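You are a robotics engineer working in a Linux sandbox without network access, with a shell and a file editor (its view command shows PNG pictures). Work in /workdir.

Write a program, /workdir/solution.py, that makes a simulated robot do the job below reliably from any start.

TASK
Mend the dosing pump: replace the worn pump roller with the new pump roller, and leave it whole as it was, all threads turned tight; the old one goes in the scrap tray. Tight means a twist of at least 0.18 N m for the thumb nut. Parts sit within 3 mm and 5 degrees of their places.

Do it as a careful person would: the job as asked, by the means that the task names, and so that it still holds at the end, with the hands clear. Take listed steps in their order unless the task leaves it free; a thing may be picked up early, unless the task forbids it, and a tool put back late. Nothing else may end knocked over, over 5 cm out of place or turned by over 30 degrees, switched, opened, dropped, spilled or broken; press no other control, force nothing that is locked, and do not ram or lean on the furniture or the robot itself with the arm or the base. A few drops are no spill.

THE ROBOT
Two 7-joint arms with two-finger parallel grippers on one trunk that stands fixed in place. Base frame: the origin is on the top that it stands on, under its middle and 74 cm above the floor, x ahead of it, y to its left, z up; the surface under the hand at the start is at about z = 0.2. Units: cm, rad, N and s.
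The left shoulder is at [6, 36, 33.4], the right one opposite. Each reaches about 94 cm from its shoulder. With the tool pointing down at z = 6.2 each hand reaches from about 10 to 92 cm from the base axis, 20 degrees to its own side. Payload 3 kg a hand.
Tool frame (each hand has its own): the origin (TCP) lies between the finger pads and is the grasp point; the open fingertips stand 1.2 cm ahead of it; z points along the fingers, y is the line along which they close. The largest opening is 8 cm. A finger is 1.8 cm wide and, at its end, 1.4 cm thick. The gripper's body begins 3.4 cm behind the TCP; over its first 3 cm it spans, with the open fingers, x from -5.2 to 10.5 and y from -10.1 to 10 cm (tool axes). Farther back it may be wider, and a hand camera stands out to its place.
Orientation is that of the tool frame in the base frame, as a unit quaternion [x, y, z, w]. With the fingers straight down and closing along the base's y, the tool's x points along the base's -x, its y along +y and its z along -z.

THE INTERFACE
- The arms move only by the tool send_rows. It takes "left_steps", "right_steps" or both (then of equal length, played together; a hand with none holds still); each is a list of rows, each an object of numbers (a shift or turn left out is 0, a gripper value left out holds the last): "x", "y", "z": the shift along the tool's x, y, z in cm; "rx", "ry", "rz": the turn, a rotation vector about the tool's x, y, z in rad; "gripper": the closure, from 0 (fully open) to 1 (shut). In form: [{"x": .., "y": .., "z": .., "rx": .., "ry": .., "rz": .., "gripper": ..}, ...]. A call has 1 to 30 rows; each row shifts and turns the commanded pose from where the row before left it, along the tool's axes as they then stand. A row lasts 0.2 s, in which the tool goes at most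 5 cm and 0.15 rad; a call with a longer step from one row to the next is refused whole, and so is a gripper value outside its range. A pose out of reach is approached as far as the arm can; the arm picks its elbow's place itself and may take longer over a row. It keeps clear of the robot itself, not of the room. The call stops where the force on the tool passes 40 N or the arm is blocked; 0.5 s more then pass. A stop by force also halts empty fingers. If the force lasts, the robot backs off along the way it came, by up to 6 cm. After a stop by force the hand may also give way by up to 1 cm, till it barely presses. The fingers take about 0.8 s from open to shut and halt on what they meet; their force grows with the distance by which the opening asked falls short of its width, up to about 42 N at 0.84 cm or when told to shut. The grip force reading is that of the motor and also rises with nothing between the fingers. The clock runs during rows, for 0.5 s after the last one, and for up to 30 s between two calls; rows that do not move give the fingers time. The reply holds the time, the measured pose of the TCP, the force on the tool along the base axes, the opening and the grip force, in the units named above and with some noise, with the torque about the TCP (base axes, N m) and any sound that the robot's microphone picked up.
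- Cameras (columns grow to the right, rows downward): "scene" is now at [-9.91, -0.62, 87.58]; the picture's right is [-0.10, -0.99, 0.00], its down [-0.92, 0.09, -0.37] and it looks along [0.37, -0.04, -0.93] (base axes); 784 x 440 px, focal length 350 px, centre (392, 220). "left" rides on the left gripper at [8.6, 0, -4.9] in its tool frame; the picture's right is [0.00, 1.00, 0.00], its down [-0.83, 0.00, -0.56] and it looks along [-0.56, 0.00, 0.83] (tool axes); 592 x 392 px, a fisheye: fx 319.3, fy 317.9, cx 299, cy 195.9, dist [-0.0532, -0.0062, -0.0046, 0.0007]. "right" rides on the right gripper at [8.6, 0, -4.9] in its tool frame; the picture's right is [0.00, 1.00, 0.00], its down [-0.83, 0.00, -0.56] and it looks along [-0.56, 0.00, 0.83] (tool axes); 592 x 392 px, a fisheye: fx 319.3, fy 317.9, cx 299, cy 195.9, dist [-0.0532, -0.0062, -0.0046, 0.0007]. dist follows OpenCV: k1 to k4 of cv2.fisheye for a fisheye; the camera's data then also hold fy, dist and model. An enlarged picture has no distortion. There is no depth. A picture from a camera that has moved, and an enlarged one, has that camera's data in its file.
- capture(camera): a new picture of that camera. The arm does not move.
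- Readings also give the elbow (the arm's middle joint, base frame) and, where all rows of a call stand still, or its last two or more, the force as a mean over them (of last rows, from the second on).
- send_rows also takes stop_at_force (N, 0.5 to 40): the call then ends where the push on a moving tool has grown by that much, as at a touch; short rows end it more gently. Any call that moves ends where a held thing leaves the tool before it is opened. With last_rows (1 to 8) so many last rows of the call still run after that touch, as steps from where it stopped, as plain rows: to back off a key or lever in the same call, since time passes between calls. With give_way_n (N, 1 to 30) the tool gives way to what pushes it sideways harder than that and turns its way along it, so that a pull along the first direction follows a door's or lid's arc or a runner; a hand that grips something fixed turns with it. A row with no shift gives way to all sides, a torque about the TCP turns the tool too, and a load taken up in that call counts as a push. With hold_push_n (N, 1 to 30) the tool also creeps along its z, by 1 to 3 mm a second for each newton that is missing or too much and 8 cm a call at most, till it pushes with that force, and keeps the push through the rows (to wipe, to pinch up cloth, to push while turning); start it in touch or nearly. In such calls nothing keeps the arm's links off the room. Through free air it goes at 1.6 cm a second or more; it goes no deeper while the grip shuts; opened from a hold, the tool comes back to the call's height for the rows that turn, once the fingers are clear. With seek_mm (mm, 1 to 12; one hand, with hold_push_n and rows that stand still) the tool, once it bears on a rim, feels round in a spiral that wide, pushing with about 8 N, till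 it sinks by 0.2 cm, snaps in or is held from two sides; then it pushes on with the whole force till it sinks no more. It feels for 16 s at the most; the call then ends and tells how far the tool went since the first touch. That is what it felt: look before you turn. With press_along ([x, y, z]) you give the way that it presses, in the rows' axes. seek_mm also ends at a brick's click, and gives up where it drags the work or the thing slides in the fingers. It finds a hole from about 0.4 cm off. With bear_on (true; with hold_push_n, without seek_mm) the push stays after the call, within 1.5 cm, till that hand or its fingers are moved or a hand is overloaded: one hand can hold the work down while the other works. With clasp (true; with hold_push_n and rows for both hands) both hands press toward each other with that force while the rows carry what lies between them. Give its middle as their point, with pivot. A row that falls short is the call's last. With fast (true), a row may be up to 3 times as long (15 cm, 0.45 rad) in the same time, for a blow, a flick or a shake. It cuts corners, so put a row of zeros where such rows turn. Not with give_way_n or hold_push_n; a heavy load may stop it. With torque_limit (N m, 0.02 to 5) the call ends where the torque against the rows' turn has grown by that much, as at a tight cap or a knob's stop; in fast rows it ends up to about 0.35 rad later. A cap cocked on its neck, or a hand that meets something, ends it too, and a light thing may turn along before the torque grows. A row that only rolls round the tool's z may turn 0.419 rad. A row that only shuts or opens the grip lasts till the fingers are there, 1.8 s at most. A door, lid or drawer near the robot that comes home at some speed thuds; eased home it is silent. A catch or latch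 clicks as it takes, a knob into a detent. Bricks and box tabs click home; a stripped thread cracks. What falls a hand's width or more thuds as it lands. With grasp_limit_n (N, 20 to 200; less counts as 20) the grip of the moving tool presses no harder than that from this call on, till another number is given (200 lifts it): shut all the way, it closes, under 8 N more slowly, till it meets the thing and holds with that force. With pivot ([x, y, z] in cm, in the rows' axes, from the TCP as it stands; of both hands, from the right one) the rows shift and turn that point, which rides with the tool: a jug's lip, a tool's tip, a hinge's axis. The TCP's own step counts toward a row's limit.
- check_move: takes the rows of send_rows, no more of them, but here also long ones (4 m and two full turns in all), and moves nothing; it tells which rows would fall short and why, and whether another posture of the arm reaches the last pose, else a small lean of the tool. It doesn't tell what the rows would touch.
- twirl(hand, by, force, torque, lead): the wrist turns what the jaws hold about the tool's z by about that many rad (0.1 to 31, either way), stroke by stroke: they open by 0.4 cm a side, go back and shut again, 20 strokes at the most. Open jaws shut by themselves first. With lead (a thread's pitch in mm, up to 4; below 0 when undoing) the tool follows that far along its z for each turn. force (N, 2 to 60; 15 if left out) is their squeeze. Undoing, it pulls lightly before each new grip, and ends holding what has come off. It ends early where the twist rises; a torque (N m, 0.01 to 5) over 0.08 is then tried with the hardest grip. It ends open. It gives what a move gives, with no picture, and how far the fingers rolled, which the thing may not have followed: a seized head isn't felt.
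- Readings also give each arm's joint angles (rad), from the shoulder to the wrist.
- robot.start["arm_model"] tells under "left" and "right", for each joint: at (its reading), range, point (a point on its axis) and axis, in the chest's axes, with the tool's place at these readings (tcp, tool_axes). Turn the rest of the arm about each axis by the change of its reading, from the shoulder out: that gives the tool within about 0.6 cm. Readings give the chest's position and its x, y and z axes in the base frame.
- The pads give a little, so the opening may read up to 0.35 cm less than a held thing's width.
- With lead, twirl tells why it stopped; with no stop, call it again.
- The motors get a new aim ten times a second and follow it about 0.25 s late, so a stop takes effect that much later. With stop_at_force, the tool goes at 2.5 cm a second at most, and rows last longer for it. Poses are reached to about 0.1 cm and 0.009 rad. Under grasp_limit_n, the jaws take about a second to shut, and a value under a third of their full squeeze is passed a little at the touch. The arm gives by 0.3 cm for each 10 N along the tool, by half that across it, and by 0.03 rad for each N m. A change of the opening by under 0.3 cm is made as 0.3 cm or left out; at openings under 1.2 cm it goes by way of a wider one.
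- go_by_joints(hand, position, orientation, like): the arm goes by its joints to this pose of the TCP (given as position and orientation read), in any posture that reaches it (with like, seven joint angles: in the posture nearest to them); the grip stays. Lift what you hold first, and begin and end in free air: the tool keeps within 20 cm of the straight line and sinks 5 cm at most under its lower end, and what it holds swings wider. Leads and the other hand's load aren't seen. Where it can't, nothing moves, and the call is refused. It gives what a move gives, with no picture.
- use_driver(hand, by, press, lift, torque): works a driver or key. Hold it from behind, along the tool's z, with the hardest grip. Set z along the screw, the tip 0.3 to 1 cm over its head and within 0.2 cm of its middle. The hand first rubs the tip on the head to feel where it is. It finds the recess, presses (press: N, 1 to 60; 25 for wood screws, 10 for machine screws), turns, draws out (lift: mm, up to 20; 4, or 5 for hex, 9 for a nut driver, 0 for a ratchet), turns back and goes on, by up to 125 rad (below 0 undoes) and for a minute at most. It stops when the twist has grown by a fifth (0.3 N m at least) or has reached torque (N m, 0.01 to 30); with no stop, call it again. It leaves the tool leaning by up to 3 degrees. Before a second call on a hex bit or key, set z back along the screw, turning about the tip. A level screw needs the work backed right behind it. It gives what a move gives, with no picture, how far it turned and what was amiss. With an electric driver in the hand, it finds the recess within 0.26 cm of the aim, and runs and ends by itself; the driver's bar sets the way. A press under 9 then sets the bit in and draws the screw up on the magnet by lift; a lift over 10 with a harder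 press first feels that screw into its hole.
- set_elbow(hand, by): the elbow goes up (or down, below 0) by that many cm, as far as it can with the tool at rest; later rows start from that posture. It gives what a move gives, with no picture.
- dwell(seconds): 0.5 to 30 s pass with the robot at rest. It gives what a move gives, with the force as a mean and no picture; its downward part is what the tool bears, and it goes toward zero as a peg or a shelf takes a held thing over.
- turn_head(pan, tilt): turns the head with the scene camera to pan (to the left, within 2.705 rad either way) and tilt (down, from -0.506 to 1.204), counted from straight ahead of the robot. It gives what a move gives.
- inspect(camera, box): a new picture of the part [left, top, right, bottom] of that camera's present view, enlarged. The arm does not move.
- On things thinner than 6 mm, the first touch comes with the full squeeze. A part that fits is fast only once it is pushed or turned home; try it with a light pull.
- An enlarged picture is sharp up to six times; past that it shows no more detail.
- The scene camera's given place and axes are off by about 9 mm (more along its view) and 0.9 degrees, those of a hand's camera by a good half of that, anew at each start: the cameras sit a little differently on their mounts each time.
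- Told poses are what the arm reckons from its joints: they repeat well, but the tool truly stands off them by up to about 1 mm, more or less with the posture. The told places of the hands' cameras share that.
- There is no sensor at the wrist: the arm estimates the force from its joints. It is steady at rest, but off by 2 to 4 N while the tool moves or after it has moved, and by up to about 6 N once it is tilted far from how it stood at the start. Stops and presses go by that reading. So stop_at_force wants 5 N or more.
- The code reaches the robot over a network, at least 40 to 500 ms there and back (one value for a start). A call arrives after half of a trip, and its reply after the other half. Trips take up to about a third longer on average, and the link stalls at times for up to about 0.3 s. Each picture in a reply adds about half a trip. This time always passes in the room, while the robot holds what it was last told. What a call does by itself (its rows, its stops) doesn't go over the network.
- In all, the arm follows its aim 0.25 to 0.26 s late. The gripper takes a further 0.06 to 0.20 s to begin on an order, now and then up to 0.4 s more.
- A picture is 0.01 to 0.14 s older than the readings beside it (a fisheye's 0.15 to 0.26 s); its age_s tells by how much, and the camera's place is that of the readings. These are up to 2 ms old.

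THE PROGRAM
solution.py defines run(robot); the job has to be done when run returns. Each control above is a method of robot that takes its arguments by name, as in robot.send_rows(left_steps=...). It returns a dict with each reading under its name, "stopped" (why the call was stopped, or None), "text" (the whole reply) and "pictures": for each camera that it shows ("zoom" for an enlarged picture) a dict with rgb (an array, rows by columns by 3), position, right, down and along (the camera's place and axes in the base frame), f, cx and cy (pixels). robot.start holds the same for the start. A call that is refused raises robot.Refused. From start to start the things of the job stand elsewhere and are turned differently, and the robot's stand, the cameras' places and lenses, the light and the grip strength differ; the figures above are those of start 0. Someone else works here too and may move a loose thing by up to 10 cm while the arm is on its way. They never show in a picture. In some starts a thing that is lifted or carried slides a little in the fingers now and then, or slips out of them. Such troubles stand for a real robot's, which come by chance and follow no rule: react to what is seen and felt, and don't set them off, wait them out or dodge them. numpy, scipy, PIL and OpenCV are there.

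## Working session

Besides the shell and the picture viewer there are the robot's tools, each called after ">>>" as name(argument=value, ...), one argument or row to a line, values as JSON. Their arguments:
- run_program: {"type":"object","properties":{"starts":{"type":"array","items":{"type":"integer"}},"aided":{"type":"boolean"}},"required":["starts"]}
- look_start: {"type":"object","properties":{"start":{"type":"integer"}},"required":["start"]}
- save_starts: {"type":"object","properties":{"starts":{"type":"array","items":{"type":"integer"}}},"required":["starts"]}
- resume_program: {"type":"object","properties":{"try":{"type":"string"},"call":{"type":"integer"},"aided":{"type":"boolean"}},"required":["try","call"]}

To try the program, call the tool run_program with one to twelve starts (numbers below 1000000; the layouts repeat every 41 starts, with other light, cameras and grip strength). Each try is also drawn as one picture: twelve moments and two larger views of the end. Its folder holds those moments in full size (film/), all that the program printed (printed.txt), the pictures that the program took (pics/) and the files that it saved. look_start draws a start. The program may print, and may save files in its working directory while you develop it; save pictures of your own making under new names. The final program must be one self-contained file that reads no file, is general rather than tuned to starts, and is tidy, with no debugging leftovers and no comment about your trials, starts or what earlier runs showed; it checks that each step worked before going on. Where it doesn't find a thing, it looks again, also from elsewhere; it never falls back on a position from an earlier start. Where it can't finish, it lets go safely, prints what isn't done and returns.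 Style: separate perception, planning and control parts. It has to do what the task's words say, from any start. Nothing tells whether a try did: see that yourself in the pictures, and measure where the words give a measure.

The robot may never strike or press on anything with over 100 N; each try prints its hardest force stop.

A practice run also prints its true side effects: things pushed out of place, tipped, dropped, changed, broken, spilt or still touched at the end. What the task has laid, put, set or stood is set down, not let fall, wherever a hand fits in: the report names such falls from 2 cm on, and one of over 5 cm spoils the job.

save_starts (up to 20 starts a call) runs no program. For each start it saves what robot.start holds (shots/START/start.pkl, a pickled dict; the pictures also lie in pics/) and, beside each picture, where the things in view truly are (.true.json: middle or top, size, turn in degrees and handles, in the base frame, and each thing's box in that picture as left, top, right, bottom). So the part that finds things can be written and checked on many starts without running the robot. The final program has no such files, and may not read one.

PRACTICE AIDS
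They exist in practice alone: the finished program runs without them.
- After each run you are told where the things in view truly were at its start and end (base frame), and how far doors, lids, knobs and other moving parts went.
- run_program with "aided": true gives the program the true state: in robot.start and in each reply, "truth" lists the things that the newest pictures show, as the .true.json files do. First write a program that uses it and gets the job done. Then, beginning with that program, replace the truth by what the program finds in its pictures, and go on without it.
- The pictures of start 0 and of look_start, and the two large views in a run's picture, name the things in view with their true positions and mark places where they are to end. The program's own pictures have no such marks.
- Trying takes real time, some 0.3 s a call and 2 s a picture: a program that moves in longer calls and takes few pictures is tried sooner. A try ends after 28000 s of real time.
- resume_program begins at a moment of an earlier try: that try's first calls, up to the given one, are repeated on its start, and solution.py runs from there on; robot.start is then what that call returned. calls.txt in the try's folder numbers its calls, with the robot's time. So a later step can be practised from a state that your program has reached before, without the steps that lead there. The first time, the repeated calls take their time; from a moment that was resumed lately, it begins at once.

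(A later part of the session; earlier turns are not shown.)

```bash
cd /workdir && cat src/5_control.py
```

```text
# ======================================================================================================
# Control
# ======================================================================================================

TOUCH = 6.0                                    # N, the lightest push that the arm tells from its own noise
TIGHTENING = 0.3                               # N m, safely over the 0.18 N m that count as tight
PITCH = 1.0                                    # mm
ATTEMPTS = 10
CLOSE_LOOK, WIDE_LOOK = (7.0, 4.5, 2.7), (20.0, 15.0, 11.0)  # heights of the TCP over what is looked at, best first
SEEN, GLIMPSED = 0.5, 0.3                      # the least scores of a thing in plain view, and of one half hidden


class Setback(Exception):
    """A step has not worked."""


class Refusal(Setback):
    """The robot has refused a call, and nothing has moved."""


class Slip(Exception):
    """A thing has left the jaws; whatever was being done with it has to begin anew."""


class Hand:
    """One arm with its gripper and its camera."""

    def __init__(self, robot, side):
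        self.robot, self.side, self.readings = robot, side, robot.start
        self.arm = Arm(robot.start, side)
        self.mount = None                      # the camera's error, once it is measured
        self.load = self.held = None           # the thing in the jaws, and its pose in the tool frame
        self.load_width = 0.0
        self.missed = np.zeros((0, 7))         # postures that it has failed to get to

    def reading(self, name):
        return np.array(self.readings[f"{self.side}_{name}"])

    @property
    def pose(self):
        return make_pose(self.reading("position"), Rotation.from_quat(self.reading("orientation")).as_matrix())

    @property
    def posture(self):
        return self.reading("joint angles")

    @property
    def width(self):
        return float(self.reading("width"))

    def is_at(self, posture, within=np.inf):
        """Whether the tool is where the posture has it, with elbow and wrist `within` so many rad of it."""
        error = inv(self.arm.tool(posture[None])[0]) @ self.pose
        return (norm(place_of(error)) < 0.5 and norm(rotation_vector(error)) < 0.06
                and np.abs(self.posture - posture)[3:].max() < within)

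    def balls(self):
        """The whole arm as it stands, as an obstacle."""
        middles, radii = self.arm.balls(self.posture[None], hand_balls(self.width))
        return np.concatenate([self.arm.trunk, np.column_stack([middles[0], radii])]) + [0, 0, 0, ARM_MARGIN]

    def call(self, control, **arguments):
        """Runs a control and returns why it stopped, or "". Notices when the load is gone."""
        try:
            self.readings = getattr(self.robot, control)(**arguments)
        except self.robot.Refused as refusal:
            raise Refusal(f"the robot refused {control}: {refusal}") from None
        stopped = self.readings["stopped"] or ""
        if self.load and ("left the tool" in stopped or self.width < 0.5 * self.load_width):
            lost, self.load = self.load, None
            lost.last = self.pose @ self.held
            self.open(lost.shape.width + FINGER_ROOM)
            raise Slip(f"the {lost.name} has slipped out of the fingers")
        return stopped

    def send(self, rows, **options):
        return self.call("send_rows", **{f"{self.side}_steps": rows}, **options)

    def paced(self, poses, pace):
        """The way from here through the poses, cut into steps that fit a row and go `pace` cm at most."""
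        poses = np.array([self.pose, *poses])
        steps = inv(poses[:-1]) @ poses[1:]
        lengths = np.maximum(norm(place_of(steps), axis=1) / pace, norm(rotation_vector(steps), axis=1) / 0.13)
        way = np.append(0, np.cumsum(lengths + 1e-6))
        at = np.linspace(0, way[-1], int(way[-1]) + 2)[1:]
        return make_pose(interp1d(way, place_of(poses), axis=0)(at),
                         Slerp(way, Rotation.from_matrix(poses[:, :3, :3]))(at).as_matrix())

    def rows(self, poses):
        steps = inv(np.array([self.pose, *poses[:-1]])) @ poses
        return [dict(zip(("x", "y", "z", "rx", "ry", "rz"), step))
                for step in np.hstack([place_of(steps), rotation_vector(steps)]).tolist()]

    def can_follow(self, poses):
        sparse = poses[np.unique(np.linspace(0, len(poses) - 1, 30).astype(int))]
        try:
            return "fall short" not in self.robot.check_move(**{f"{self.side}_steps": self.rows(sparse)})["text"]
        except self.robot.Refused:
            return False

    def follow(self, poses, pace=2.0, **options):
        """Moves the tool through the poses and returns why it stopped short, or ""."""
        poses = self.paced(poses, pace)
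        for first in range(0, len(poses), 30):
            stopped = self.send(self.rows(poses[first:first + 30]), **options)
            if stopped:
                return stopped
        return ""

    def move(self, *poses, pace=2.0, **options):
        """Moves the tool through free air."""
        stopped = self.follow(poses, pace, **options)
        if stopped:
            raise Setback(f"the {self.side} hand was stopped: {stopped}")

    def align(self, pose):
        """Moves the tool to a nearby pose, gently and as exactly as it can."""
        for _ in range(3):
            self.move(pose, pace=0.5, stop_at_force=2 * TOUCH)
            if norm(place_of(self.pose - pose) * [1, 1, 0.3]) < 0.07:
                return
        if norm(place_of(self.pose) - place_of(pose)) > 0.25:
            raise Setback(f"the {self.side} hand does not get to its place")

    def rise_to(self, height):
        self.move(raised(self.pose, max(height - self.pose[2, 3], 0.5)), pace=0.5, stop_at_force=35)

    def swing(self, posture):
        """Goes to a nearby posture by the joints, or by rows along the same way if that is refused."""
        poses = self.arm.tool(between(self.posture, posture, 0.1))
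        try:
            stopped = self.call("go_by_joints", hand=self.side, position=place_of(poses[-1]).tolist(),
                                orientation=Rotation.from_matrix(poses[-1, :3, :3]).as_quat().tolist(),
                                like=posture.tolist())
        except Refusal:
            stopped = self.follow(poses) if self.can_follow(poses) else "it finds no way"
        if stopped:
            raise Setback(f"the {self.side} arm was stopped: {stopped}")

    def open(self, opening):
        self.send([{"gripper": 1 - opening / 8}, {}])

    def close(self):
        self.send([{"gripper": 1.0}, {}], grasp_limit_n=200)

    def carry(self, thing, pose):
        self.load, self.held, self.load_width = thing, inv(self.pose) @ pose, self.width
        thing.pose = None

    def let_go(self):
        self.load.pose = self.load.last = self.pose @ self.held
        self.load = None

    def release(self):
        self.let_go()
        self.open(self.load_width + FINGER_ROOM)

    def twirl(self, way, lowest=np.inf, **options):
        """Turns a nut on (way 1) or off (-1) until that comes to an end, and returns how it ended."""
        start = place_of(self.pose)
        for turns in range(3, 18, 3):
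            stopped = self.call("twirl", hand=self.side, by=way * 6 * np.pi, force=25, lead=way * PITCH, **options)
            if stopped:
                return stopped
            height = start[2] - way * turns * PITCH / 10
            self.align(make_pose(np.append(start[:2], max(height, min(lowest, start[2]))), self.pose[:3, :3]))
        return ""

    def picture(self):
        """What the camera shows once the arm has come to rest, with its error taken out if that is known."""
        self.call("dwell", seconds=0.5)
        view = View.of(self.robot.capture(camera=self.side)["pictures"][self.side])
        return view if self.mount is None else view.corrected(self.mount)


class Mover:
    """Takes either hand from place to place, clear of the things and of the other arm."""

    def __init__(self, robot, scene):
        self.scene = scene
        self.hands = [Hand(robot, "right"), Hand(robot, "left")]  # the one that works on the pump comes first
        self.random = np.random.default_rng(0)

    def other(self, hand):
        return self.hands[self.hands[0] is hand]

    def obstacles(self, without=None):
        return self.scene.obstacles(np.concatenate([hand.balls() for hand in self.hands]), without)

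    def planner(self, hand, without=None):
        balls = hand_balls(hand.width, hand.load and hand.load.shape, hand.held)
        obstacles = self.scene.obstacles(self.other(hand).balls(), without)
        return Planner(hand.arm, hand.posture, balls, obstacles, hand.missed)

    def travel(self, hand, posture, by_joints=False):
        """Takes the arm to the posture: in straight lines if they are free, else by its joints."""
        missed, hand.missed = hand.missed, np.vstack([hand.missed, posture])
        poses = None if by_joints else self.planner(hand).straight_way(posture)
        if poses is not None and hand.can_follow(poses):
            hand.move(*poses)
        if not hand.is_at(posture, 0.4):
            rises = (4, 10, 60) if hand.load else (60,)
            ways = (self.planner(hand).joint_way(posture, rise, self.random) for rise in rises)
            for step in next(filter(None, ways), []):
                hand.swing(step)
        if not hand.is_at(posture):
            raise Setback(f"the {hand.side} arm finds no free way")
        hand.missed = missed

    def clear_the_way(self, hand, point):
        """Takes this hand's arm away from the space over the point."""
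        posture = self.planner(hand).out_of_the_way(point)
        if posture is not None:
            self.travel(hand, posture, by_joints=True)

    def clear_the_view(self, point):
        for hand in reversed(self.hands):
            if not hand.load:
                self.clear_the_way(hand, point)

    def choose_hand(self):
        """Puts first the hand that reaches both nuts with the least strain."""
        def strain(hand):
            poses = [self.scene.pump.pose @ stud @ shift(z=NUT.grip + HOVER) @ SPINS[::2] @ FINGERS_DOWN for stud in STUDS]
            return max(hand.arm.strain(np.concatenate([hand.arm.postures(pose) for pose in each])).min(initial=np.inf)
                       for each in poses)
        self.hands.sort(key=strain)

    def withdraw(self, hand):
        if place_of(hand.pose)[2] < 30:
            x, y, _ = place_of(hand.pose) - hand.arm.shoulder
            self.travel(hand, REST_POSTURE + np.arctan2(y, x) * hand.arm.axes[0, 2] * np.eye(7)[0])


class Scout:
    """Takes the cameras to where they are needed and keeps the scene up to date."""

    def __init__(self, robot, scene, mover):
        self.robot, self.scene, self.mover = robot, scene, mover
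        self.head_view = View.of(robot.start["pictures"]["scene"])
        self.head_error = np.zeros(3)

    def face(self, point):
        x, y, z = point - self.head_view.eye
        self.robot.turn_head(pan=float(np.clip(np.arctan2(y, x), -2.7, 2.7)),
                             tilt=float(min(np.arctan2(-z, np.hypot(x, y)), 1.2)))
        self.robot.dwell(seconds=0.5)
        self.head_view = View.of(self.robot.capture(camera="scene")["pictures"]["scene"])

    def overview(self, point, half_span):
        """An enlarged view from the head of the bench round the point."""
        size = np.array(self.head_view.rgb.shape[1::-1])
        half = size * min(half_span * self.head_view.focal[0] / norm(point - self.head_view.eye) / size[1], 0.5)
        middle = np.clip(self.head_view.project(point + self.head_error), half, size - half)
        corners = np.concatenate([middle - half, middle + half]).astype(int).tolist()
        view = View.of(self.robot.inspect(camera="scene", box=corners)["pictures"]["zoom"])
        return replace(view, pose=make_pose(-self.head_error) @ view.pose)

    def viewpoint(self, hand, point, heights, without=None, unlike=()):
        self.scene.examined = max(self.scene.examined, norm((point - self.scene.middle)[:2]) + 18)
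        self.mover.clear_the_way(self.mover.other(hand), point)
        return self.mover.planner(hand, without).viewpoint(point, heights, [view.eye for view in unlike])

    def look(self, hand, point, heights, without=None, unlike=()):
        """Takes the hand to where its camera sees the point, and returns the view."""
        stance = self.viewpoint(hand, point, heights, without, unlike)
        if stance is None:
            raise Setback(f"the {hand.side} hand cannot look at {np.round(point)}")
        self.mover.travel(hand, stance.posture)
        return hand.picture()

    def find_pump(self):
        """Finds the pump, and the leaflet that faces it, from the head."""
        ahead = np.array([35, 0, BENCH])
        for attempt, aside in enumerate((0, 40, -40, 0, 40, -40)):
            if attempt > 2:
                self.mover.clear_the_view(ahead + [0, aside, 0])
            if attempt > 0:
                self.face(ahead + [0, aside, 0])
            for rough in islice(distinct(search(self.head_view, PUMP, ahead, 75), PUMP), 3):
                pump = spot(self.overview(place_of(rough.pose), 16), PUMP, place_of(rough.pose), 3, LEVEL)
                if pump.score > SEEN:
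                    self.note_pump(pump.pose)
                    self.mover.choose_hand()
                    return self.find_leaflet()
        raise Setback("the pump is not to be seen")

    def note_pump(self, pose):
        self.scene.pump.pose, self.scene.cover.pose = pose, pose @ COVER_SEAT
        self.scene.rotor = [cylinder(PIN_CIRCLE + 1, 0, ROTOR_TOP + 2.2).moved(pose)]
        for nut, stud in zip(self.scene.nuts, STUDS):
            nut.pose = pose @ stud

    def find_leaflet(self):
        def faces_pump(sighting):
            return place_of(inv(sighting.pose) @ self.scene.pump.pose)[0] < -6

        self.mover.clear_the_view(self.scene.middle)
        self.face(self.scene.middle)
        leaflet = spot(self.head_view, LEAFLET, self.scene.middle, 28, LEVEL, possible=faces_pump)
        if leaflet.pose is None:
            raise Setback("it is not to be seen where the leaflet stands")
        self.scene.leaflet.pose = leaflet.pose

    def glance_round(self):
        """Notes roughly where the head sees the tray and the new roller."""
        views = [(self.overview(point, 16), point) for point in round_about(self.scene.middle)]
        for thing in (self.scene.tray, self.scene.new_roller):
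            sighting = best_of(each for view, point in views for each in self.sightings(view, thing, point, 18))
            if sighting.score > 0.85 * thing.shape.sure:
                thing.pose = sighting.pose

    def calibrate(self, hand, thing, aims):
        """Measures the error of the hand's camera, and the thing, in views of pairs (point, heights)."""
        views = []
        for point, heights in aims:
            views.append(self.look(hand, point, heights, unlike=views))
< truncated lines 318-423 >
...self):
        """Finds the worn roller in the open pump, and returns the seat that it stands on."""
        scene, roller = self.scene, self.scene.worn_roller
        view = self.look(self.mover.hands[0], scene.middle + (ROTOR_TOP + 2.3) * UP, CLOSE_LOOK)
        sighting = spot(view, roller.shape, scene.middle + ROTOR_TOP * UP, 3, LEVEL, [np.eye(4)])
        if sighting.score < SEEN or abs(norm((place_of(sighting.pose) - scene.middle)[:2]) - PIN_CIRCLE) > 0.4:
            raise Setback("no worn roller is to be seen in the pump")
        others = [make_pose(scene.middle) @ spin @ make_pose(-scene.middle) @ sighting.pose for spin in SPINS[8::8]]
        scene.rotor = [roller.shape.solids[0].moved(pose) for pose in others] + [PIN.moved(sighting.pose)]
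        roller.pose = sighting.pose
        self.locate(roller)
        return make_pose(np.append(place_of(roller.pose)[:2], BENCH + ROTOR_TOP))

    def keep_track(self):
        """Looks from the head whether things on the bench have been moved."""
        for thing in self.scene.loose:
            if thing.pose is None or place_of(thing.pose)[2] > 2 or thing is self.scene.worn_roller:
                continue
            rim = thing.shape.top_at(thing.pose) + lathe((0, 2))[::6]
            if self.mover.obstacles(without=thing).in_sight(rim, self.head_view.eye).all():
                view = self.overview(place_of(thing.pose), 14)
                if refine([view], thing.shape, thing.pose, LEVEL, 0.8).score < GLIMPSED:
                    sighting = best_of(self.sightings(view, thing, place_of(thing.pose), 11))
                    if sighting.score > thing.shape.sure:
                        thing.pose = sighting.pose

    def confirm(self, hand, thing):
        """Makes sure that the thing below the hand is still where it was measured; returns the small difference."""
        sighting = refine([hand.picture()], thing.shape, thing.pose, LEVEL)
        offset = thing.shape.middle_at(sighting.pose) - thing.shape.middle_at(thing.pose)
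        if sighting.score < GLIMPSED or norm(offset) > 0.3:
            raise Setback(f"the {thing.name} is no longer where it was")
        return offset

    def check_load(self, hand):
        """Measures how the load sits in the jaws."""
        view, shape = hand.picture(), hand.load.shape
        slid, swivelled = (best_of(refine([view], shape, hand.pose @ hand.held, play, reach, hand.pose[:3, :3])
                                   for reach in (0.3, 0.8)) for play in (SLID, SWIVELLED))
        sighting = swivelled if swivelled.score > slid.score + 0.12 else slid
        if sighting.score > GLIMPSED:
            hand.held = inv(hand.pose) @ sighting.pose


class Aside:
    """A goal for a thing: any free place on the bench."""

    def __init__(self, scout, lying=False):
        self.scout, self.scene, self.mover, self.lying = scout, scout.scene, scout.mover, lying

    def prepare(self):
        self.scout.keep_track()

    def suits(self, held):
        return True

    def places(self, hand, thing):
        """The places from which the hand that works on the pump can take the thing further."""
        main, other = self.mover.hands
        planner = replace(self.mover.planner(main), obstacles=self.scene.obstacles(other.arm.trunk + [0, 0, 0, 3], thing))
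        onward, balls = onward_grips(thing.shape, self.lying), hand_balls(thing.shape.width + FINGER_ROOM)
        frames = Places([], [])
        for spot, cost in islice(self.scene.free_spots(thing, planner.obstacles, [main.arm, other.arm]), 16):
            for frame in make_pose(spot) @ (SPINS[::2] if self.lying else SPINS[:1]):
                stance = planner.stance(frame @ onward, balls, HOVER, 0.1, choice=1)
                if stance:
                    frames.poses.append(frame)
                    frames.costs.append(cost + stance.cost / 2)
        return spread_over(frames, attitudes(thing.shape, self.lying))

    def put(self, hand, pose):
        """Lowers the load until the ground bears it, and lets go."""
        tool = pose @ inv(hand.held)
        hand.move(raised(tool, 1.5), pace=0.5, stop_at_force=2 * TOUCH)
        if not hand.follow([raised(tool, -1.5)], pace=0.1, stop_at_force=TOUCH):
            raise Setback(f"nothing bears the {hand.load.name}")
        hand.release()

    def reached(self, thing):
        return thing.shape.middle_at(thing.pose)[2] < 3 and not self.scene.in_tray(thing)


class IntoTray(Aside):
    """A goal for a thing: the floor of the scrap tray."""

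    def prepare(self):
        self.scout.locate(self.scene.tray)

    def places(self, hand, thing):
        offsets = grid(1.5, 1.5).reshape(-1, 3)
        frames = Places([self.scene.tray.pose @ make_pose(offset + TRAY_FLOOR * UP) for offset in offsets],
                        norm(offsets, axis=1))
        lying = spread_over(Places(SPINS[::2], np.ones(12)), attitudes(thing.shape, lying=True))
        return spread_over(frames, Places(*map(np.concatenate, zip(attitudes(thing.shape), lying))))

    def reached(self, thing):
        if self.scene.in_tray(thing):
            self.scout.locate(self.scene.tray)
        return self.scene.in_tray(thing)


class OntoSeat:
    """A goal for a thing: a seat on the pump, with pins or studs `depth` cm long that go into the thing."""

    def __init__(self, scout, seat, depth):
        self.scout, self.seat, self.depth = scout, seat, depth

    def prepare(self):
        pass

    def suits(self, held):
        return lean_of(held @ FINGERS_DOWN) < 0.3

    def places(self, hand, thing):
        poses = self.seat @ symmetries(thing.shape)[:len(SPINS)]
        return Places(poses, np.zeros(len(poses)))

    def slide_on(self, hand, pose, enough):
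        """Slides the load down until it is no more than `enough` cm over its seat, feeling for the hole if need be."""
        def gap():
            return place_of(hand.pose @ hand.held - pose)[2]

        hand.align(shift(z=self.depth + 0.5) @ pose @ inv(hand.held))
        self.scout.check_load(hand)
        if not self.suits(hand.held):
            raise Setback(f"the {hand.load.name} has shifted in the jaws")
        hand.align(shift(z=self.depth + 0.25) @ pose @ inv(hand.held))
        hand.follow([shift(z=-0.4) @ pose @ inv(hand.held)], pace=0.1, stop_at_force=TOUCH)
        if gap() > enough:
            hand.send([{}] * 5, hold_push_n=15, seek_mm=3, press_along=(-hand.pose[2, :3]).tolist())
        if gap() > enough:
            raise Setback(f"the {hand.load.name} does not go onto its seat")

    def put(self, hand, pose):
        self.slide_on(hand, pose, 0.25)
        hand.release()

    def reached(self, thing):
        error = inv(self.seat) @ thing.pose
        return (norm(place_of(error)) < 0.25 and lean_of(error) < 0.07
                and (thing.shape is not COVER or abs(error[0, 1]) < 0.05))


class OntoStud(OntoSeat):
    """A goal for a nut: screwed down tight on a stud."""

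    def __init__(self, scout, seat):
        super().__init__(scout, seat, BENCH + STUD_TOP - seat[2, 3])
        self.tight = False

    def suits(self, held):
        return lean_of(held @ FINGERS_DOWN) < 0.07 and norm(place_of(held)[:2]) < 0.2

    def put(self, hand, pose):
        self.slide_on(hand, pose, self.depth - 0.1)
        hand.let_go()
        self.tight = "torque asked" in hand.twirl(1, lowest=place_of(self.seat)[2] + NUT.grip, torque=TIGHTENING)

    def reached(self, thing):
        return self.tight and super().reached(thing)


class Fitter:
    """Moves things to their goals, and checks each time that they are there."""

    def __init__(self, scout):
        self.scout, self.scene, self.mover = scout, scout.scene, scout.mover

    def halfway(self, thing):
        """The goals for a thing that has to be gripped anew, best first."""
        return [Aside(self.scout)] + [Aside(self.scout, lying=True)] * (thing.shape is not COVER)

    def bring(self, thing, goal):
        for _ in range(ATTEMPTS):
            try:
                hand = next((hand for hand in self.mover.hands if hand.load is thing), None)
                if hand:
                    self.put(hand, self.halfway(hand.load))
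                    continue
                self.scout.locate(thing)
                if goal.reached(thing):
                    return
                self.put(*self.pick(thing, goal))
            except (Setback, Slip) as setback:
                print(f"Trying again, as {setback}.")
        raise Setback(f"the {thing.name} could not be brought to its place")

    def plan_pick(self, hand, thing, goal):
        """A stance to take the thing with a grip that also lets it be put at the goal, and the grip's width."""
        planner, places = self.mover.planner(hand, thing), goal.places(hand, thing)
        for grip, width in grips(thing.shape):
            if goal.suits(inv(grip)):
                balls = hand_balls(width + FINGER_ROOM)
                stance = planner.stance(thing.pose @ symmetries(thing.shape) @ grip, balls, HOVER)
                if stance and planner.stance(places.poses @ grip, balls, HOVER, costs=places.costs):
                    return stance, grip, width
        return None

    def pick(self, thing, goal):
        """Takes the thing up. Returns the hand, and the goals that are open to it, best first."""
        goals = [goal, *self.halfway(thing)]
        main, other = self.mover.hands
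        for hand, first in [(main, 0), *product((main, other), range(1, len(goals)))]:
            self.mover.clear_the_way(self.mover.other(hand), place_of(thing.pose))
            plan = self.plan_pick(hand, thing, goals[first])
            if plan and hand is other and self.scout.examine(hand, thing, thing.pose):
                plan = self.plan_pick(hand, thing, goals[first])
            if plan:
                self.take(hand, thing, *plan)
                return hand, goals[first:]
        raise Setback(f"no hand can get at the {thing.name}")

    def take(self, hand, thing, stance, grip, width):
        hand.open(width + FINGER_ROOM)
        self.mover.travel(hand, stance.posture)
        tool = make_pose(self.scout.confirm(hand, thing)) @ stance.pose
        try:
            hand.align(raised(tool, 1.5))
            hand.align(tool)
            studs = place_of(self.scene.pump.pose @ STUDS)
            if thing.shape is NUT and norm((place_of(thing.pose) - studs) / [0.5, 0.5, 1.5], axis=1).min() < 1:
                if "come off" not in hand.twirl(-1):
                    raise Setback(f"the {thing.name} does not come off")
                tool = hand.pose
            hand.close()
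            if abs(hand.width - width + 0.1) > 0.35:
                raise Setback(f"the jaws have missed the {thing.name}")
        except Setback:
            hand.open(width + FINGER_ROOM)
            hand.rise_to(stance.pose[2, 3] + HOVER)
            raise
        hand.carry(thing, tool @ inv(grip))
        self.scout.check_load(hand)
        hand.rise_to(stance.pose[2, 3] + HOVER)
        self.scout.check_load(hand)

    def put(self, hand, goals):
        """Puts the load at the first of the goals that can be reached as it is held, and returns that goal."""
        thing = hand.load
        for goal in (goal for goal in goals if goal.suits(hand.held)):
            goal.prepare()
            places, balls = goal.places(hand, thing), hand_balls(hand.width + FINGER_ROOM)
            stance = self.mover.planner(hand).stance(places.poses @ inv(hand.held), balls, HOVER, -0.2, places.costs)
            if stance:
                pose = stance.pose @ hand.held
                self.mover.travel(hand, stance.posture)
                self.scout.check_load(hand)
                try:
                    goal.put(hand, pose)
                finally:
                    hand.rise_to(stance.pose[2, 3] + HOVER)
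                return goal
        raise Setback(f"there is no way to put the {thing.name} down")

    def let_go(self):
        """Puts down whatever is still held, as gently as can be."""
        for hand in self.mover.hands:
            with suppress(Setback, Slip):
                if hand.load:
                    self.put(hand, self.halfway(hand.load))
            with suppress(Setback, Slip):
                if hand.load:
                    hand.follow([shift(z=-hand.pose[2, 3]) @ hand.pose], pace=0.3, stop_at_force=TOUCH)
                    hand.release()


class Repair:
    """The job, step by step."""

    def __init__(self, robot):
        self.scene = Scene()
        self.mover = Mover(robot, self.scene)
        self.scout = Scout(robot, self.scene, self.mover)
        self.fitter = Fitter(self.scout)
        self.pin = None                        # the seat of the roller that is changed

    def look_round(self):
        persist(self.scout.find_pump)
        self.scout.glance_round()
        persist(self.scout.survey_pump)
        persist(self.scout.locate, self.scene.tray)
        persist(self.scout.locate, self.scene.new_roller)

    def take_off_the_nuts(self):
        for nut in self.scene.nuts:
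            self.fitter.bring(nut, Aside(self.scout))

    def take_off_the_cover(self):
        self.fitter.bring(self.scene.cover, Aside(self.scout))

    def scrap_the_worn_roller(self):
        self.pin = persist(self.scout.find_worn_roller)
        self.fitter.bring(self.scene.worn_roller, IntoTray(self.scout))

    def fit_the_new_roller(self):
        self.fitter.bring(self.scene.new_roller, OntoSeat(self.scout, self.pin, NEW_ROLLER.height))

    def put_the_cover_back(self):
        seat = self.scene.pump.pose @ COVER_SEAT
        self.fitter.bring(self.scene.cover, OntoSeat(self.scout, seat, STUD_TOP - COVER_SEAT[2, 3]))

    def screw_the_nuts_tight(self):
        for nut, stud in zip(self.scene.nuts, STUDS):
            self.fitter.bring(nut, OntoStud(self.scout, self.scene.pump.pose @ stud))

    def carry_out(self):
        steps = [self.look_round, self.take_off_the_nuts, self.take_off_the_cover, self.scrap_the_worn_roller,
                 self.fit_the_new_roller, self.put_the_cover_back, self.screw_the_nuts_tight]
        try:
            while steps:
                steps[0]()
                print(f"Done: {steps.pop(0).__name__.replace('_', ' ')}.")
        except Setback as setback:
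            print(f"Giving up, as {setback}.")
        finally:
            self.fitter.let_go()
            for hand in self.mover.hands:
                with suppress(Setback):
                    self.mover.withdraw(hand)
            if steps:
                print(f"Not done: {', '.join(step.__name__.replace('_', ' ') for step in steps)}.")


def persist(step, *arguments):
    """Runs a step, and again if it meets a setback."""
    for _ in range(4):
        try:
            return step(*arguments)
        except Setback as setback:
            print(f"Trying again, as {setback}.")
    return step(*arguments)


def run(robot):
    Repair(robot).carry_out()
```

```bash
cd /workdir && sed -n 315,426p src/5_control.py
```

```text
        views = []
        for point, heights in aims:
            views.append(self.look(hand, point, heights, unlike=views))
        mount, sighting = calibrate(views, thing.shape, thing.pose)
        if sighting.score < SEEN:
            raise Setback(f"the views of the {thing.name} do not agree")
        hand.mount, thing.pose = mount, sighting.pose
        return [view.corrected(mount) for view in views]

    def survey_pump(self):
        """Measures the pump, the leaflet and the bare bench round them from close by."""
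        scene, hand = self.scene, self.mover.hands[0]
        knob, *nuts = (thing.shape.top_at(thing.pose) for thing in [scene.cover, *scene.nuts])
        aims = [(knob, CLOSE_LOOK), (knob, CLOSE_LOOK)] + [(point, CLOSE_LOOK[-1:]) for point in (*nuts, knob)]
        views = self.calibrate(hand, scene.pump, aims)
        self.note_pump(scene.pump.pose)
        from_head = spot(self.head_view, PUMP, scene.middle, 5, LEVEL)
        if from_head.score > SEEN:
            self.head_error = place_of(from_head.pose) - scene.middle
        views.append(replace(self.head_view, pose=make_pose(-self.head_error) @ self.head_view.pose))
        scene.leaflet.pose = refine(views[-1:], LEAFLET, make_pose(-self.head_error) @ scene.leaflet.pose, LEVEL).pose
        scene.spots = (scene.middle + grid(27, 1.5)).reshape(-1, 3)
        obstacles = self.mover.obstacles()
        scene.bare = np.max([bare_radius(view, scene.spots) * obstacles.in_sight(scene.spots, view.eye)
                             for view in views], 0)

    def sightings(self, view, thing, point, half_span):
        """The poses near the point, on the bench or on the pump, at which a fresh view may show the thing."""
        shape = thing.shape
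        obstacles = self.mover.obstacles(without=thing)
        rough = search(view, shape, on_bench(point), half_span)
        if shape is not TRAY and thing.last is not None and norm(on_bench(point) - self.scene.middle) < half_span + 7:
            over = on_bench(point) if half_span < 8 else self.scene.middle
            for level in (ROTOR_TOP, COVER_SEAT[2, 3] + 0.3, COVER_SEAT[2, 3] + 2):
                rough += search(view, shape, over + level * UP, min(half_span, 8))

        def possible(sighting):
            return (obstacles.in_sight(shape.top_at(sighting.pose), view.eye)
                    and obstacles.to_things(shape.middle_at(sighting.pose)) > -0.45
                    and np.mean(obstacles.to_things(transform(sighting.pose, shape.points)) < -0.2) < 0.1
                    and (shape is not NEW_ROLLER or is_white(view, shape, sighting.pose)))

        rough = filter(possible, distinct(best_first(rough), shape, 3))
        return best_first(filter(possible, (refine([view], shape, each.pose, LOOSE) for each in islice(rough, 12))))

    def examine(self, hand, thing, guess):
        """Looks at a likely pose from two sides; if the thing is there, notes its exact pose."""
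        shape, thing.pose = thing.shape, guess
        if hand.mount is None:
            self.calibrate(hand, thing, [(shape.top_at(guess), CLOSE_LOOK)] * 4)
        first = self.look(hand, shape.top_at(thing.pose), CLOSE_LOOK, thing)
        likely = self.sightings(first, thing, shape.top_at(thing.pose), 3)[:3]
        likely.append(refine([first], shape, thing.pose, LOOSE))
        if best_of(likely).score < GLIMPSED:
            return False
        thing.pose = best_of(likely).pose
        views = [first, self.look(hand, shape.top_at(thing.pose), CLOSE_LOOK, thing, unlike=[first])]
        likely = [refine(views, shape, sighting.pose, FREE, 0.8) for sighting in likely]
        best = best_of(likely)
        if best.score < shape.sure or np.sin(lean_of(best.pose)) > 0.08:
            best = fit_askew(views, shape, likely)
        if best.score < shape.sure or min(match(view, shape, best.pose) for view in views) < GLIMPSED:
            return False
        thing.pose = thing.last = settled(views, shape, best.pose, guess if thing.last is None else thing.last)
        return True

    def wider_looks(self, near):
        """Views of the bench round a point, each with the point that it is aimed at."""
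        hand = self.mover.hands[0]
        yield hand.picture(), near
        with suppress(Setback):
            yield self.look(hand, near + 2 * UP, WIDE_LOOK), near
        with suppress(Setback):
            self.mover.clear_the_view(near)
        for point in round_about(near):
            yield self.overview(point, 16), point
        in_sight = partial(self.mover.obstacles().in_sight, eyes=self.head_view.eye)
        for point in sorted(round_about(near)[1:], key=lambda point: in_sight(point + lathe((0, 6))).sum()):
            with suppress(Setback):
                yield self.look(hand, point + 2 * UP, WIDE_LOOK), point

    def guesses(self, thing):
        """Poses at which the thing may be: where it was, then what ever wider looks turn up, the faint ones last."""
        if thing.pose is not None:
            yield thing.pose
        faint = []
        for view, point in self.wider_looks(self.scene.middle if thing.last is None else on_bench(place_of(thing.last))):
            for sighting in islice(distinct(self.sightings(view, thing, point, 18), thing.shape), 2):
                if sighting.score > 0.85 * thing.shape.sure:
                    yield sighting.pose
                elif sighting.score > GLIMPSED:
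                    faint.append(sighting)
        yield from (sighting.pose for sighting in islice(distinct(best_first(faint), thing.shape), 4))

    def locate(self, thing):
        """Finds the thing and measures its pose from close by."""
        tried = []
        for guess in self.guesses(thing):
            top = thing.shape.top_at(guess)
            hands = (hand for hand in self.mover.hands if self.viewpoint(hand, top, CLOSE_LOOK, thing))
            hand = next(hands, None) if sum(norm(top - before) < 1.5 for before in tried) < 2 else None
            with suppress(Setback):
                if hand and self.examine(hand, thing, guess):
                    return
            tried.append(top)
            thing.pose = None
        raise Setback(f"the {thing.name} is not to be found")

    def find_worn_roller(self):
        """Finds the worn roller in the open pump, and returns the seat that it stands on."""
        scene, roller = self.scene, self.scene.worn_roller
        view = self.look(self.mover.hands[0], scene.middle + (ROTOR_TOP + 2.3) * UP, CLOSE_LOOK)
```

>>> run_program(
  starts=[28,17,4,1,6,24],
  aided=true,
)

```text
start 28: the program ran to its end; ended at 2126 s after 963 calls; force stops 0; side effects: none; picture: runs/012_start28/film.png
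truly, at the start (base frame, cm): pump roller middle [24.0, 56.2, 1.3], turned 125.0 degrees; pump roller middle [32.1, 33.6, 6.9], turned -90.0 degrees; pump roller middle [32.1, 37.4, 6.9], turned -90.0 degrees; pump cover middle [31.0, 35.5, 8.6], turned -90.0 degrees; thumb nut middle [31.0, 41.5, 9.1], turned -90.0 degrees; thumb nut middle [31.0, 29.5, 9.1], turned -90.0 degrees; worn pump roller middle [28.8, 35.5, 6.9], turned -90.0 degrees; doser scrap top [34.9, 18.0, 0.6], turned -102.0 degrees; cutlery cup middle [83.0, -7.5, 20.3], turned -90.0 degrees; saucer middle [84.0, 8.0, 14.9], turned -90.0 degrees; flushing cap middle [41.7, 2.0, 1.0], turned -90.0 degrees; wash arm middle [48.5, -6.2, 1.5], turned -90.0 degrees; dosing pump leaflet middle [56.9, 33.7, 13.5], turned -94.0 degrees; coffee cup middle [86.2, 21.1, 17.3], turned -20.0 degrees; drive jet middle [41.7, -3.5, 1.1], turned -90.0 degrees; wash jet middle [41.7, -9.0, 1.1], turned -90.0 degrees
truly, at the end (base frame, cm): pump roller middle [28.8, 35.5, 6.9], turned 102.0 degrees; pump roller middle [32.1, 33.6, 6.9], turned -90.0 degrees; pump roller middle [32.1, 37.4, 6.9], turned -90.0 degrees; pump cover middle [31.1, 35.5, 8.6], turned -90.0 degrees; thumb nut middle [20.2, 32.2, 1.3], turned 132.0 degrees; worn pump roller middle [34.5, 17.9, 1.7], turned 155.0 degrees; doser scrap top [34.9, 18.0, 0.6], turned -102.0 degrees; flushing cap middle [41.7, 2.0, 1.0], turned -90.0 degrees; drive jet middle [41.7, -3.5, 1.1], turned -90.0 degrees; flushing cap middle [34.2, -0.5, 1.0], turned -90.0 degrees; wash jet middle [41.7, -9.0, 1.1], turned -90.0 degrees; wash arm middle [48.5, -6.2, 1.5], turned -90.0 degrees; wash jet middle [26.7, 2.0, 1.1], turned -90.0 degrees; wash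 jet middle [26.7, -3.5, 1.1], turned -90.0 degrees; wash jet middle [41.7, -14.5, 1.1], turned -90.0 degrees; drive jet middle [26.7, -9.0, 1.1], turned -90.0 degrees
Done: look round.
Done: take off the nuts.
Done: take off the cover.
Done: scrap the worn roller.
Done: fit the new roller.
Done: put the cover back.
Trying again, as the second thumb nut is not to be found.
Trying again, as no hand can get at the second thumb nut.
Trying again, as no hand can get at the second thumb nut.
Trying again, as no hand can get at the second thumb nut.
Trying again, as no hand can get at the second thumb nut.
Trying again, as no hand can get at the second thumb nut.
Trying again, as no hand can get at the second thumb nut.
Trying again, as the second thumb nut is not to be found.
Giving up, as the second thumb nut could not be brought to its place.
Not done: screw the nuts tight.

start 17: the program ran to its end; ended at 852 s after 406 calls; force stops 0; side effects: none; picture: runs/012_start17/film.png
truly, at the start (base frame, cm): pump roller middle [13.3, 24.4, 1.1], turned -4.0 degrees; pump roller middle [27.1, 8.6, 6.9], turned -90.0 degrees; pump roller middle [27.1, 12.4, 6.9], turned -90.0 degrees; pump cover middle [26.0, 10.5, 8.6], turned -90.0 degrees; thumb nut middle [26.0, 16.5, 9.1], turned -90.0 degrees; thumb nut middle [26.0, 4.5, 9.1], turned -90.0 degrees; worn pump roller middle [23.8, 10.5, 6.9], turned -90.0 degrees; doser scrap top [30.8, -8.8, 0.6], turned -75.0 degrees; dosing pump leaflet middle [53.9, 17.3, 13.5], turned -88.0 degrees; coffee cup middle [81.2, -3.9, 17.3], turned -20.0 degrees; onion end middle [80.0, 14.1, 15.9], turned -70.0 degrees; dinner plate middle [83.5, 16.5, 15.2], turned -50.0 degrees; cabbage stalk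 middle [83.0, 19.0, 16.0], turned -90.0 degrees; carrot end middle [85.9, 13.2, 15.8], turned -79.0 degrees; saucer middle [79.0, -17.0, 14.9], turned -90.0 degrees; scrap tray middle [30.8, -8.8, 1.3], turned -75.0 degrees
truly, at the end (base frame, cm): pump roller middle [13.3, 24.4, 1.1], turned -4.0 degrees; pump roller middle [27.1, 8.6, 6.9], turned -90.0 degrees; pump roller middle [27.1, 12.4, 6.9], turned -90.0 degrees; pump cover middle [38.1, 3.0, 2.0], turned 45.0 degrees; thumb nut middle [33.5, 25.5, 2.0], turned -75.0 degrees; thumb nut middle [38.0, 18.0, 2.0], turned 31.0 degrees; worn pump roller middle [30.9, -8.8, 1.7], turned -50.0 degrees; doser scrap top [30.8, -8.8, 0.6], turned -75.0 degrees
Done: look round.
Done: take off the nuts.
Done: take off the cover.
Done: scrap the worn roller.
Trying again, as the right arm was stopped: it finds no way.
Trying again, as the right arm was stopped: it finds no way.
Trying again, as the right arm was stopped: it finds no way.
Trying again, as the right arm was stopped: it finds no way.
Trying again, as the right arm was stopped: it finds no way.
Trying again, as the right arm was stopped: it finds no way.
Trying again, as the right arm was stopped: it finds no way.
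Trying again, as the right arm was stopped: it finds no way.
Trying again, as the right arm finds no free way.
Trying again, as the right arm was stopped: it finds no way.
Giving up, as the new roller could not be brought to its place.
Not done: fit the new roller, put the cover back, screw the nuts tight.

start 4: the program ran to its end; ended at 11 s after 16 calls; force stops 0; side effects: none; picture: runs/012_start4/film.png
truly, at the start (base frame, cm): pump roller middle [19.1, 62.6, 1.1], turned -137.0 degrees; pump roller middle [32.1, 43.6, 6.9], turned -90.0 degrees; pump roller middle [32.1, 47.4, 6.9], turned -90.0 degrees; pump cover middle [31.0, 45.5, 8.6], turned -90.0 degrees; thumb nut middle [31.0, 51.5, 9.1], turned -90.0 degrees; thumb nut middle [31.0, 39.5, 9.1], turned -90.0 degrees; worn pump roller middle [28.8, 45.5, 6.9], turned -90.0 degrees; doser scrap top [28.3, 26.5, 0.6], turned -66.0 degrees; wash arm middle [48.5, 3.8, 1.5], turned -90.0 degrees; dosing pump leaflet middle [54.5, 49.1, 13.5], turned -90.0 degrees; spray arms leaflet middle [62.9, -13.0, 13.5], turned -90.0 degrees; wash jet middle [41.7, 1.0, 1.1], turned -90.0 degrees; drive jet middle [41.7, 6.5, 1.1], turned -90.0 degrees; wash jet middle [41.7, -4.5, 1.1], turned -90.0 degrees; flushing cap middle [41.7, 12.0, 1.0], turned -90.0 degrees; flushing cap middle [34.2, 9.5, 1.0], turned -90.0 degrees
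truly, at the end (base frame, cm): pump roller middle [19.1, 62.6, 1.1], turned -137.0 degrees; pump roller middle [32.1, 43.6, 6.9], turned -90.0 degrees; pump roller middle [32.1, 47.4, 6.9], turned -90.0 degrees; pump cover middle [31.0, 45.5, 8.6], turned -90.0 degrees; thumb nut middle [31.0, 51.5, 9.1], turned -90.0 degrees; thumb nut middle [31.0, 39.5, 9.1], turned -90.0 degrees; worn pump roller middle [28.8, 45.5, 6.9], turned -90.0 degrees; doser scrap top [28.3, 26.5, 0.6], turned -66.0 degrees; wash arm middle [48.5, 3.8, 1.5], turned -90.0 degrees; spray arms leaflet middle [62.9, -13.0, 13.5], turned -90.0 degrees; wash jet middle [41.7, 1.0, 1.1], turned -90.0 degrees; drive jet middle [41.7, 6.5, 1.1], turned -90.0 degrees; wash jet middle [41.7, -4.5, 1.1], turned -90.0 degrees; flushing cap middle [41.7, 12.0, 1.0], turned -90.0 degrees; flushing cap middle [34.2, 9.5, 1.0], turned -90.0 degrees; cutlery cup middle [83.0, 2.5, 20.3], turned -90.0 degrees
Trying again, as the left arm was stopped: it finds no way.
Trying again, as the left arm was stopped: it finds no way.
Trying again, as the left arm was stopped: it finds no way.
Trying again, as the left arm was stopped: it finds no way.
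Giving up, as the left arm was stopped: it finds no way.
Not done: look round, take off the nuts, take off the cover, scrap the worn roller, fit the new roller, put the cover back, screw the nuts tight.

start 1: the program ran to its end; ended at 1176 s after 439 calls; force stops 0; side effects: none; picture: runs/012_start1/film.png
truly, at the start (base frame, cm): pump roller middle [24.2, 32.2, 1.3], turned 28.0 degrees; pump roller middle [32.1, 13.6, 6.9], turned -90.0 degrees; pump roller middle [32.1, 17.4, 6.9], turned -90.0 degrees; pump cover middle [31.0, 15.5, 8.6], turned -90.0 degrees; thumb nut middle [31.0, 21.5, 9.1], turned -90.0 degrees; thumb nut middle [31.0, 9.5, 9.1], turned -90.0 degrees; worn pump roller middle [28.8, 15.5, 6.9], turned -90.0 degrees; doser scrap top [28.6, -1.5, 0.6], turned -103.0 degrees; dosing pump leaflet middle [52.8, 17.7, 13.5], turned -98.0 degrees; coffee cup middle [86.2, 1.1, 17.3], turned -20.0 degrees; onion end middle [85.0, 19.2, 15.9], turned -70.0 degrees; saucer middle [84.0, -12.0, 14.9], turned -90.0 degrees; dinner plate middle [88.5, 21.5, 15.2], turned -50.0 degrees; cabbage stalk middle [88.0, 24.0, 16.0], turned -90.0 degrees; carrot end middle [90.9, 18.2, 15.8], turned -79.0 degrees; scrap tray middle [28.6, -1.5, 1.3], turned -103.0 degrees
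truly, at the end (base frame, cm): pump roller middle [28.8, 15.5, 6.9], turned 25.0 degrees; pump roller middle [32.1, 13.6, 6.9], turned -90.0 degrees; pump roller middle [32.1, 17.4, 6.9], turned -90.0 degrees; pump cover middle [31.0, 15.6, 8.6], turned -90.0 degrees; thumb nut middle [31.0, 21.5, 9.1], turned -46.0 degrees; thumb nut middle [31.0, 9.5, 9.1], turned 109.0 degrees; worn pump roller middle [28.8, -1.7, 1.7], turned -25.0 degrees; doser scrap top [28.6, -1.5, 0.6], turned -103.0 degrees; dosing pump leaflet middle [52.8, 17.7, 13.5], turned -98.0 degrees; scrap tray middle [28.6, -1.5, 1.3], turned -103.0 degrees
Trying again, as the right arm was stopped: it finds no way.
Done: look round.
Done: take off the nuts.
Done: take off the cover.
Done: scrap the worn roller.
Done: fit the new roller.
Done: put the cover back.
Done: screw the nuts tight.

start 6: the program ran to its end; ended at 1178 s after 429 calls; force stops 0; side effects: none; picture: runs/012_start6/film.png
truly, at the start (base frame, cm): pump roller middle [39.5, 9.4, 1.3], turned -176.0 degrees; pump roller middle [32.1, 13.6, 6.9], turned -90.0 degrees; pump roller middle [32.1, 17.4, 6.9], turned -90.0 degrees; pump cover middle [31.0, 15.5, 8.6], turned -90.0 degrees; thumb nut middle [31.0, 21.5, 9.1], turned -90.0 degrees; thumb nut middle [31.0, 9.5, 9.1], turned -90.0 degrees; worn pump roller middle [28.8, 15.5, 6.9], turned -90.0 degrees; doser scrap top [28.2, -3.9, 0.6], turned 7.0 degrees; dosing pump leaflet middle [59.1, 20.4, 13.5], turned -94.0 degrees; flushing cap middle [41.7, -18.0, 1.0], turned -90.0 degrees; scrap tray middle [28.2, -3.9, 1.3], turned 7.0 degrees; coffee cup middle [86.2, 1.1, 17.3], turned -20.0 degrees; drive jet middle [41.7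, -23.5, 1.1], turned -90.0 degrees; flushing cap middle [34.2, -20.5, 1.0], turned -90.0 degrees; saucer middle [84.0, -12.0, 14.9], turned -90.0 degrees; wash arm middle [48.5, -26.2, 1.5], turned -90.0 degrees
truly, at the end (base frame, cm): pump roller middle [28.8, 15.5, 6.9], turned -160.0 degrees; pump roller middle [32.1, 13.6, 6.9], turned -90.0 degrees; pump roller middle [32.1, 17.4, 6.9], turned -90.0 degrees; pump cover middle [30.9, 15.5, 8.6], turned -90.0 degrees; thumb nut middle [31.0, 21.5, 9.1], turned -73.0 degrees; thumb nut middle [31.0, 9.5, 9.1], turned -23.0 degrees; worn pump roller middle [28.0, -3.8, 1.7], turned 143.0 degrees; doser scrap top [28.2, -3.9, 0.6], turned 7.0 degrees; scrap tray middle [28.2, -3.9, 1.3], turned 7.0 degrees; dosing pump leaflet middle [59.1, 20.4, 13.5], turned -94.0 degrees
Done: look round.
Done: take off the nuts.
Done: take off the cover.
Done: scrap the worn roller.
Done: fit the new roller.
Done: put the cover back.
Done: screw the nuts tight.

start 24: the program ran to its end; ended at 1247 s after 447 calls; force stops 0; side effects: none; picture: runs/012_start24/film.png
truly, at the start (base frame, cm): pump roller middle [17.3, 16.2, 1.3], turned -70.0 degrees; pump roller middle [27.1, 8.6, 6.9], turned -90.0 degrees; pump roller middle [27.1, 12.4, 6.9], turned -90.0 degrees; pump cover middle [26.0, 10.5, 8.6], turned -90.0 degrees; thumb nut middle [26.0, 16.5, 9.1], turned -90.0 degrees; thumb nut middle [26.0, 4.5, 9.1], turned -90.0 degrees; worn pump roller middle [23.8, 10.5, 6.9], turned -90.0 degrees; doser scrap top [25.2, -8.0, 0.6], turned -72.0 degrees; dosing pump leaflet middle [45.5, 8.9, 13.5], turned -85.0 degrees; coffee cup middle [81.2, -3.9, 17.3], turned -20.0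 degrees; onion end middle [80.0, 14.1, 15.9], turned -70.0 degrees; saucer middle [79.0, -17.0, 14.9], turned -90.0 degrees; dinner plate middle [83.5, 16.5, 15.2], turned -50.0 degrees; carrot end middle [85.9, 13.2, 15.8], turned -79.0 degrees; cabbage stalk middle [83.0, 19.0, 16.0], turned -90.0 degrees; flushing cap middle [36.7, -23.0, 1.0], turned -90.0 degrees
truly, at the end (base frame, cm): pump roller middle [23.8, 10.5, 6.9], turned -86.0 degrees; pump roller middle [27.1, 8.6, 6.9], turned -90.0 degrees; pump roller middle [27.1, 12.4, 6.9], turned -90.0 degrees; pump cover middle [25.9, 10.5, 8.6], turned -90.0 degrees; thumb nut middle [26.0, 16.5, 9.1], turned -157.0 degrees; thumb nut middle [26.0, 4.5, 9.1], turned 65.0 degrees; worn pump roller middle [25.0, -7.8, 1.7], turned -52.0 degrees; doser scrap top [25.2, -8.0, 0.6], turned -72.0 degrees; dosing pump leaflet middle [45.5, 8.9, 13.5], turned -85.0 degrees; scrap tray middle [25.2, -8.0, 1.3], turned -72.0 degrees
Done: look round.
Done: take off the nuts.
Done: take off the cover.
Done: scrap the worn roller.
Done: fit the new roller.
Done: put the cover back.
Done: screw the nuts tight.
```

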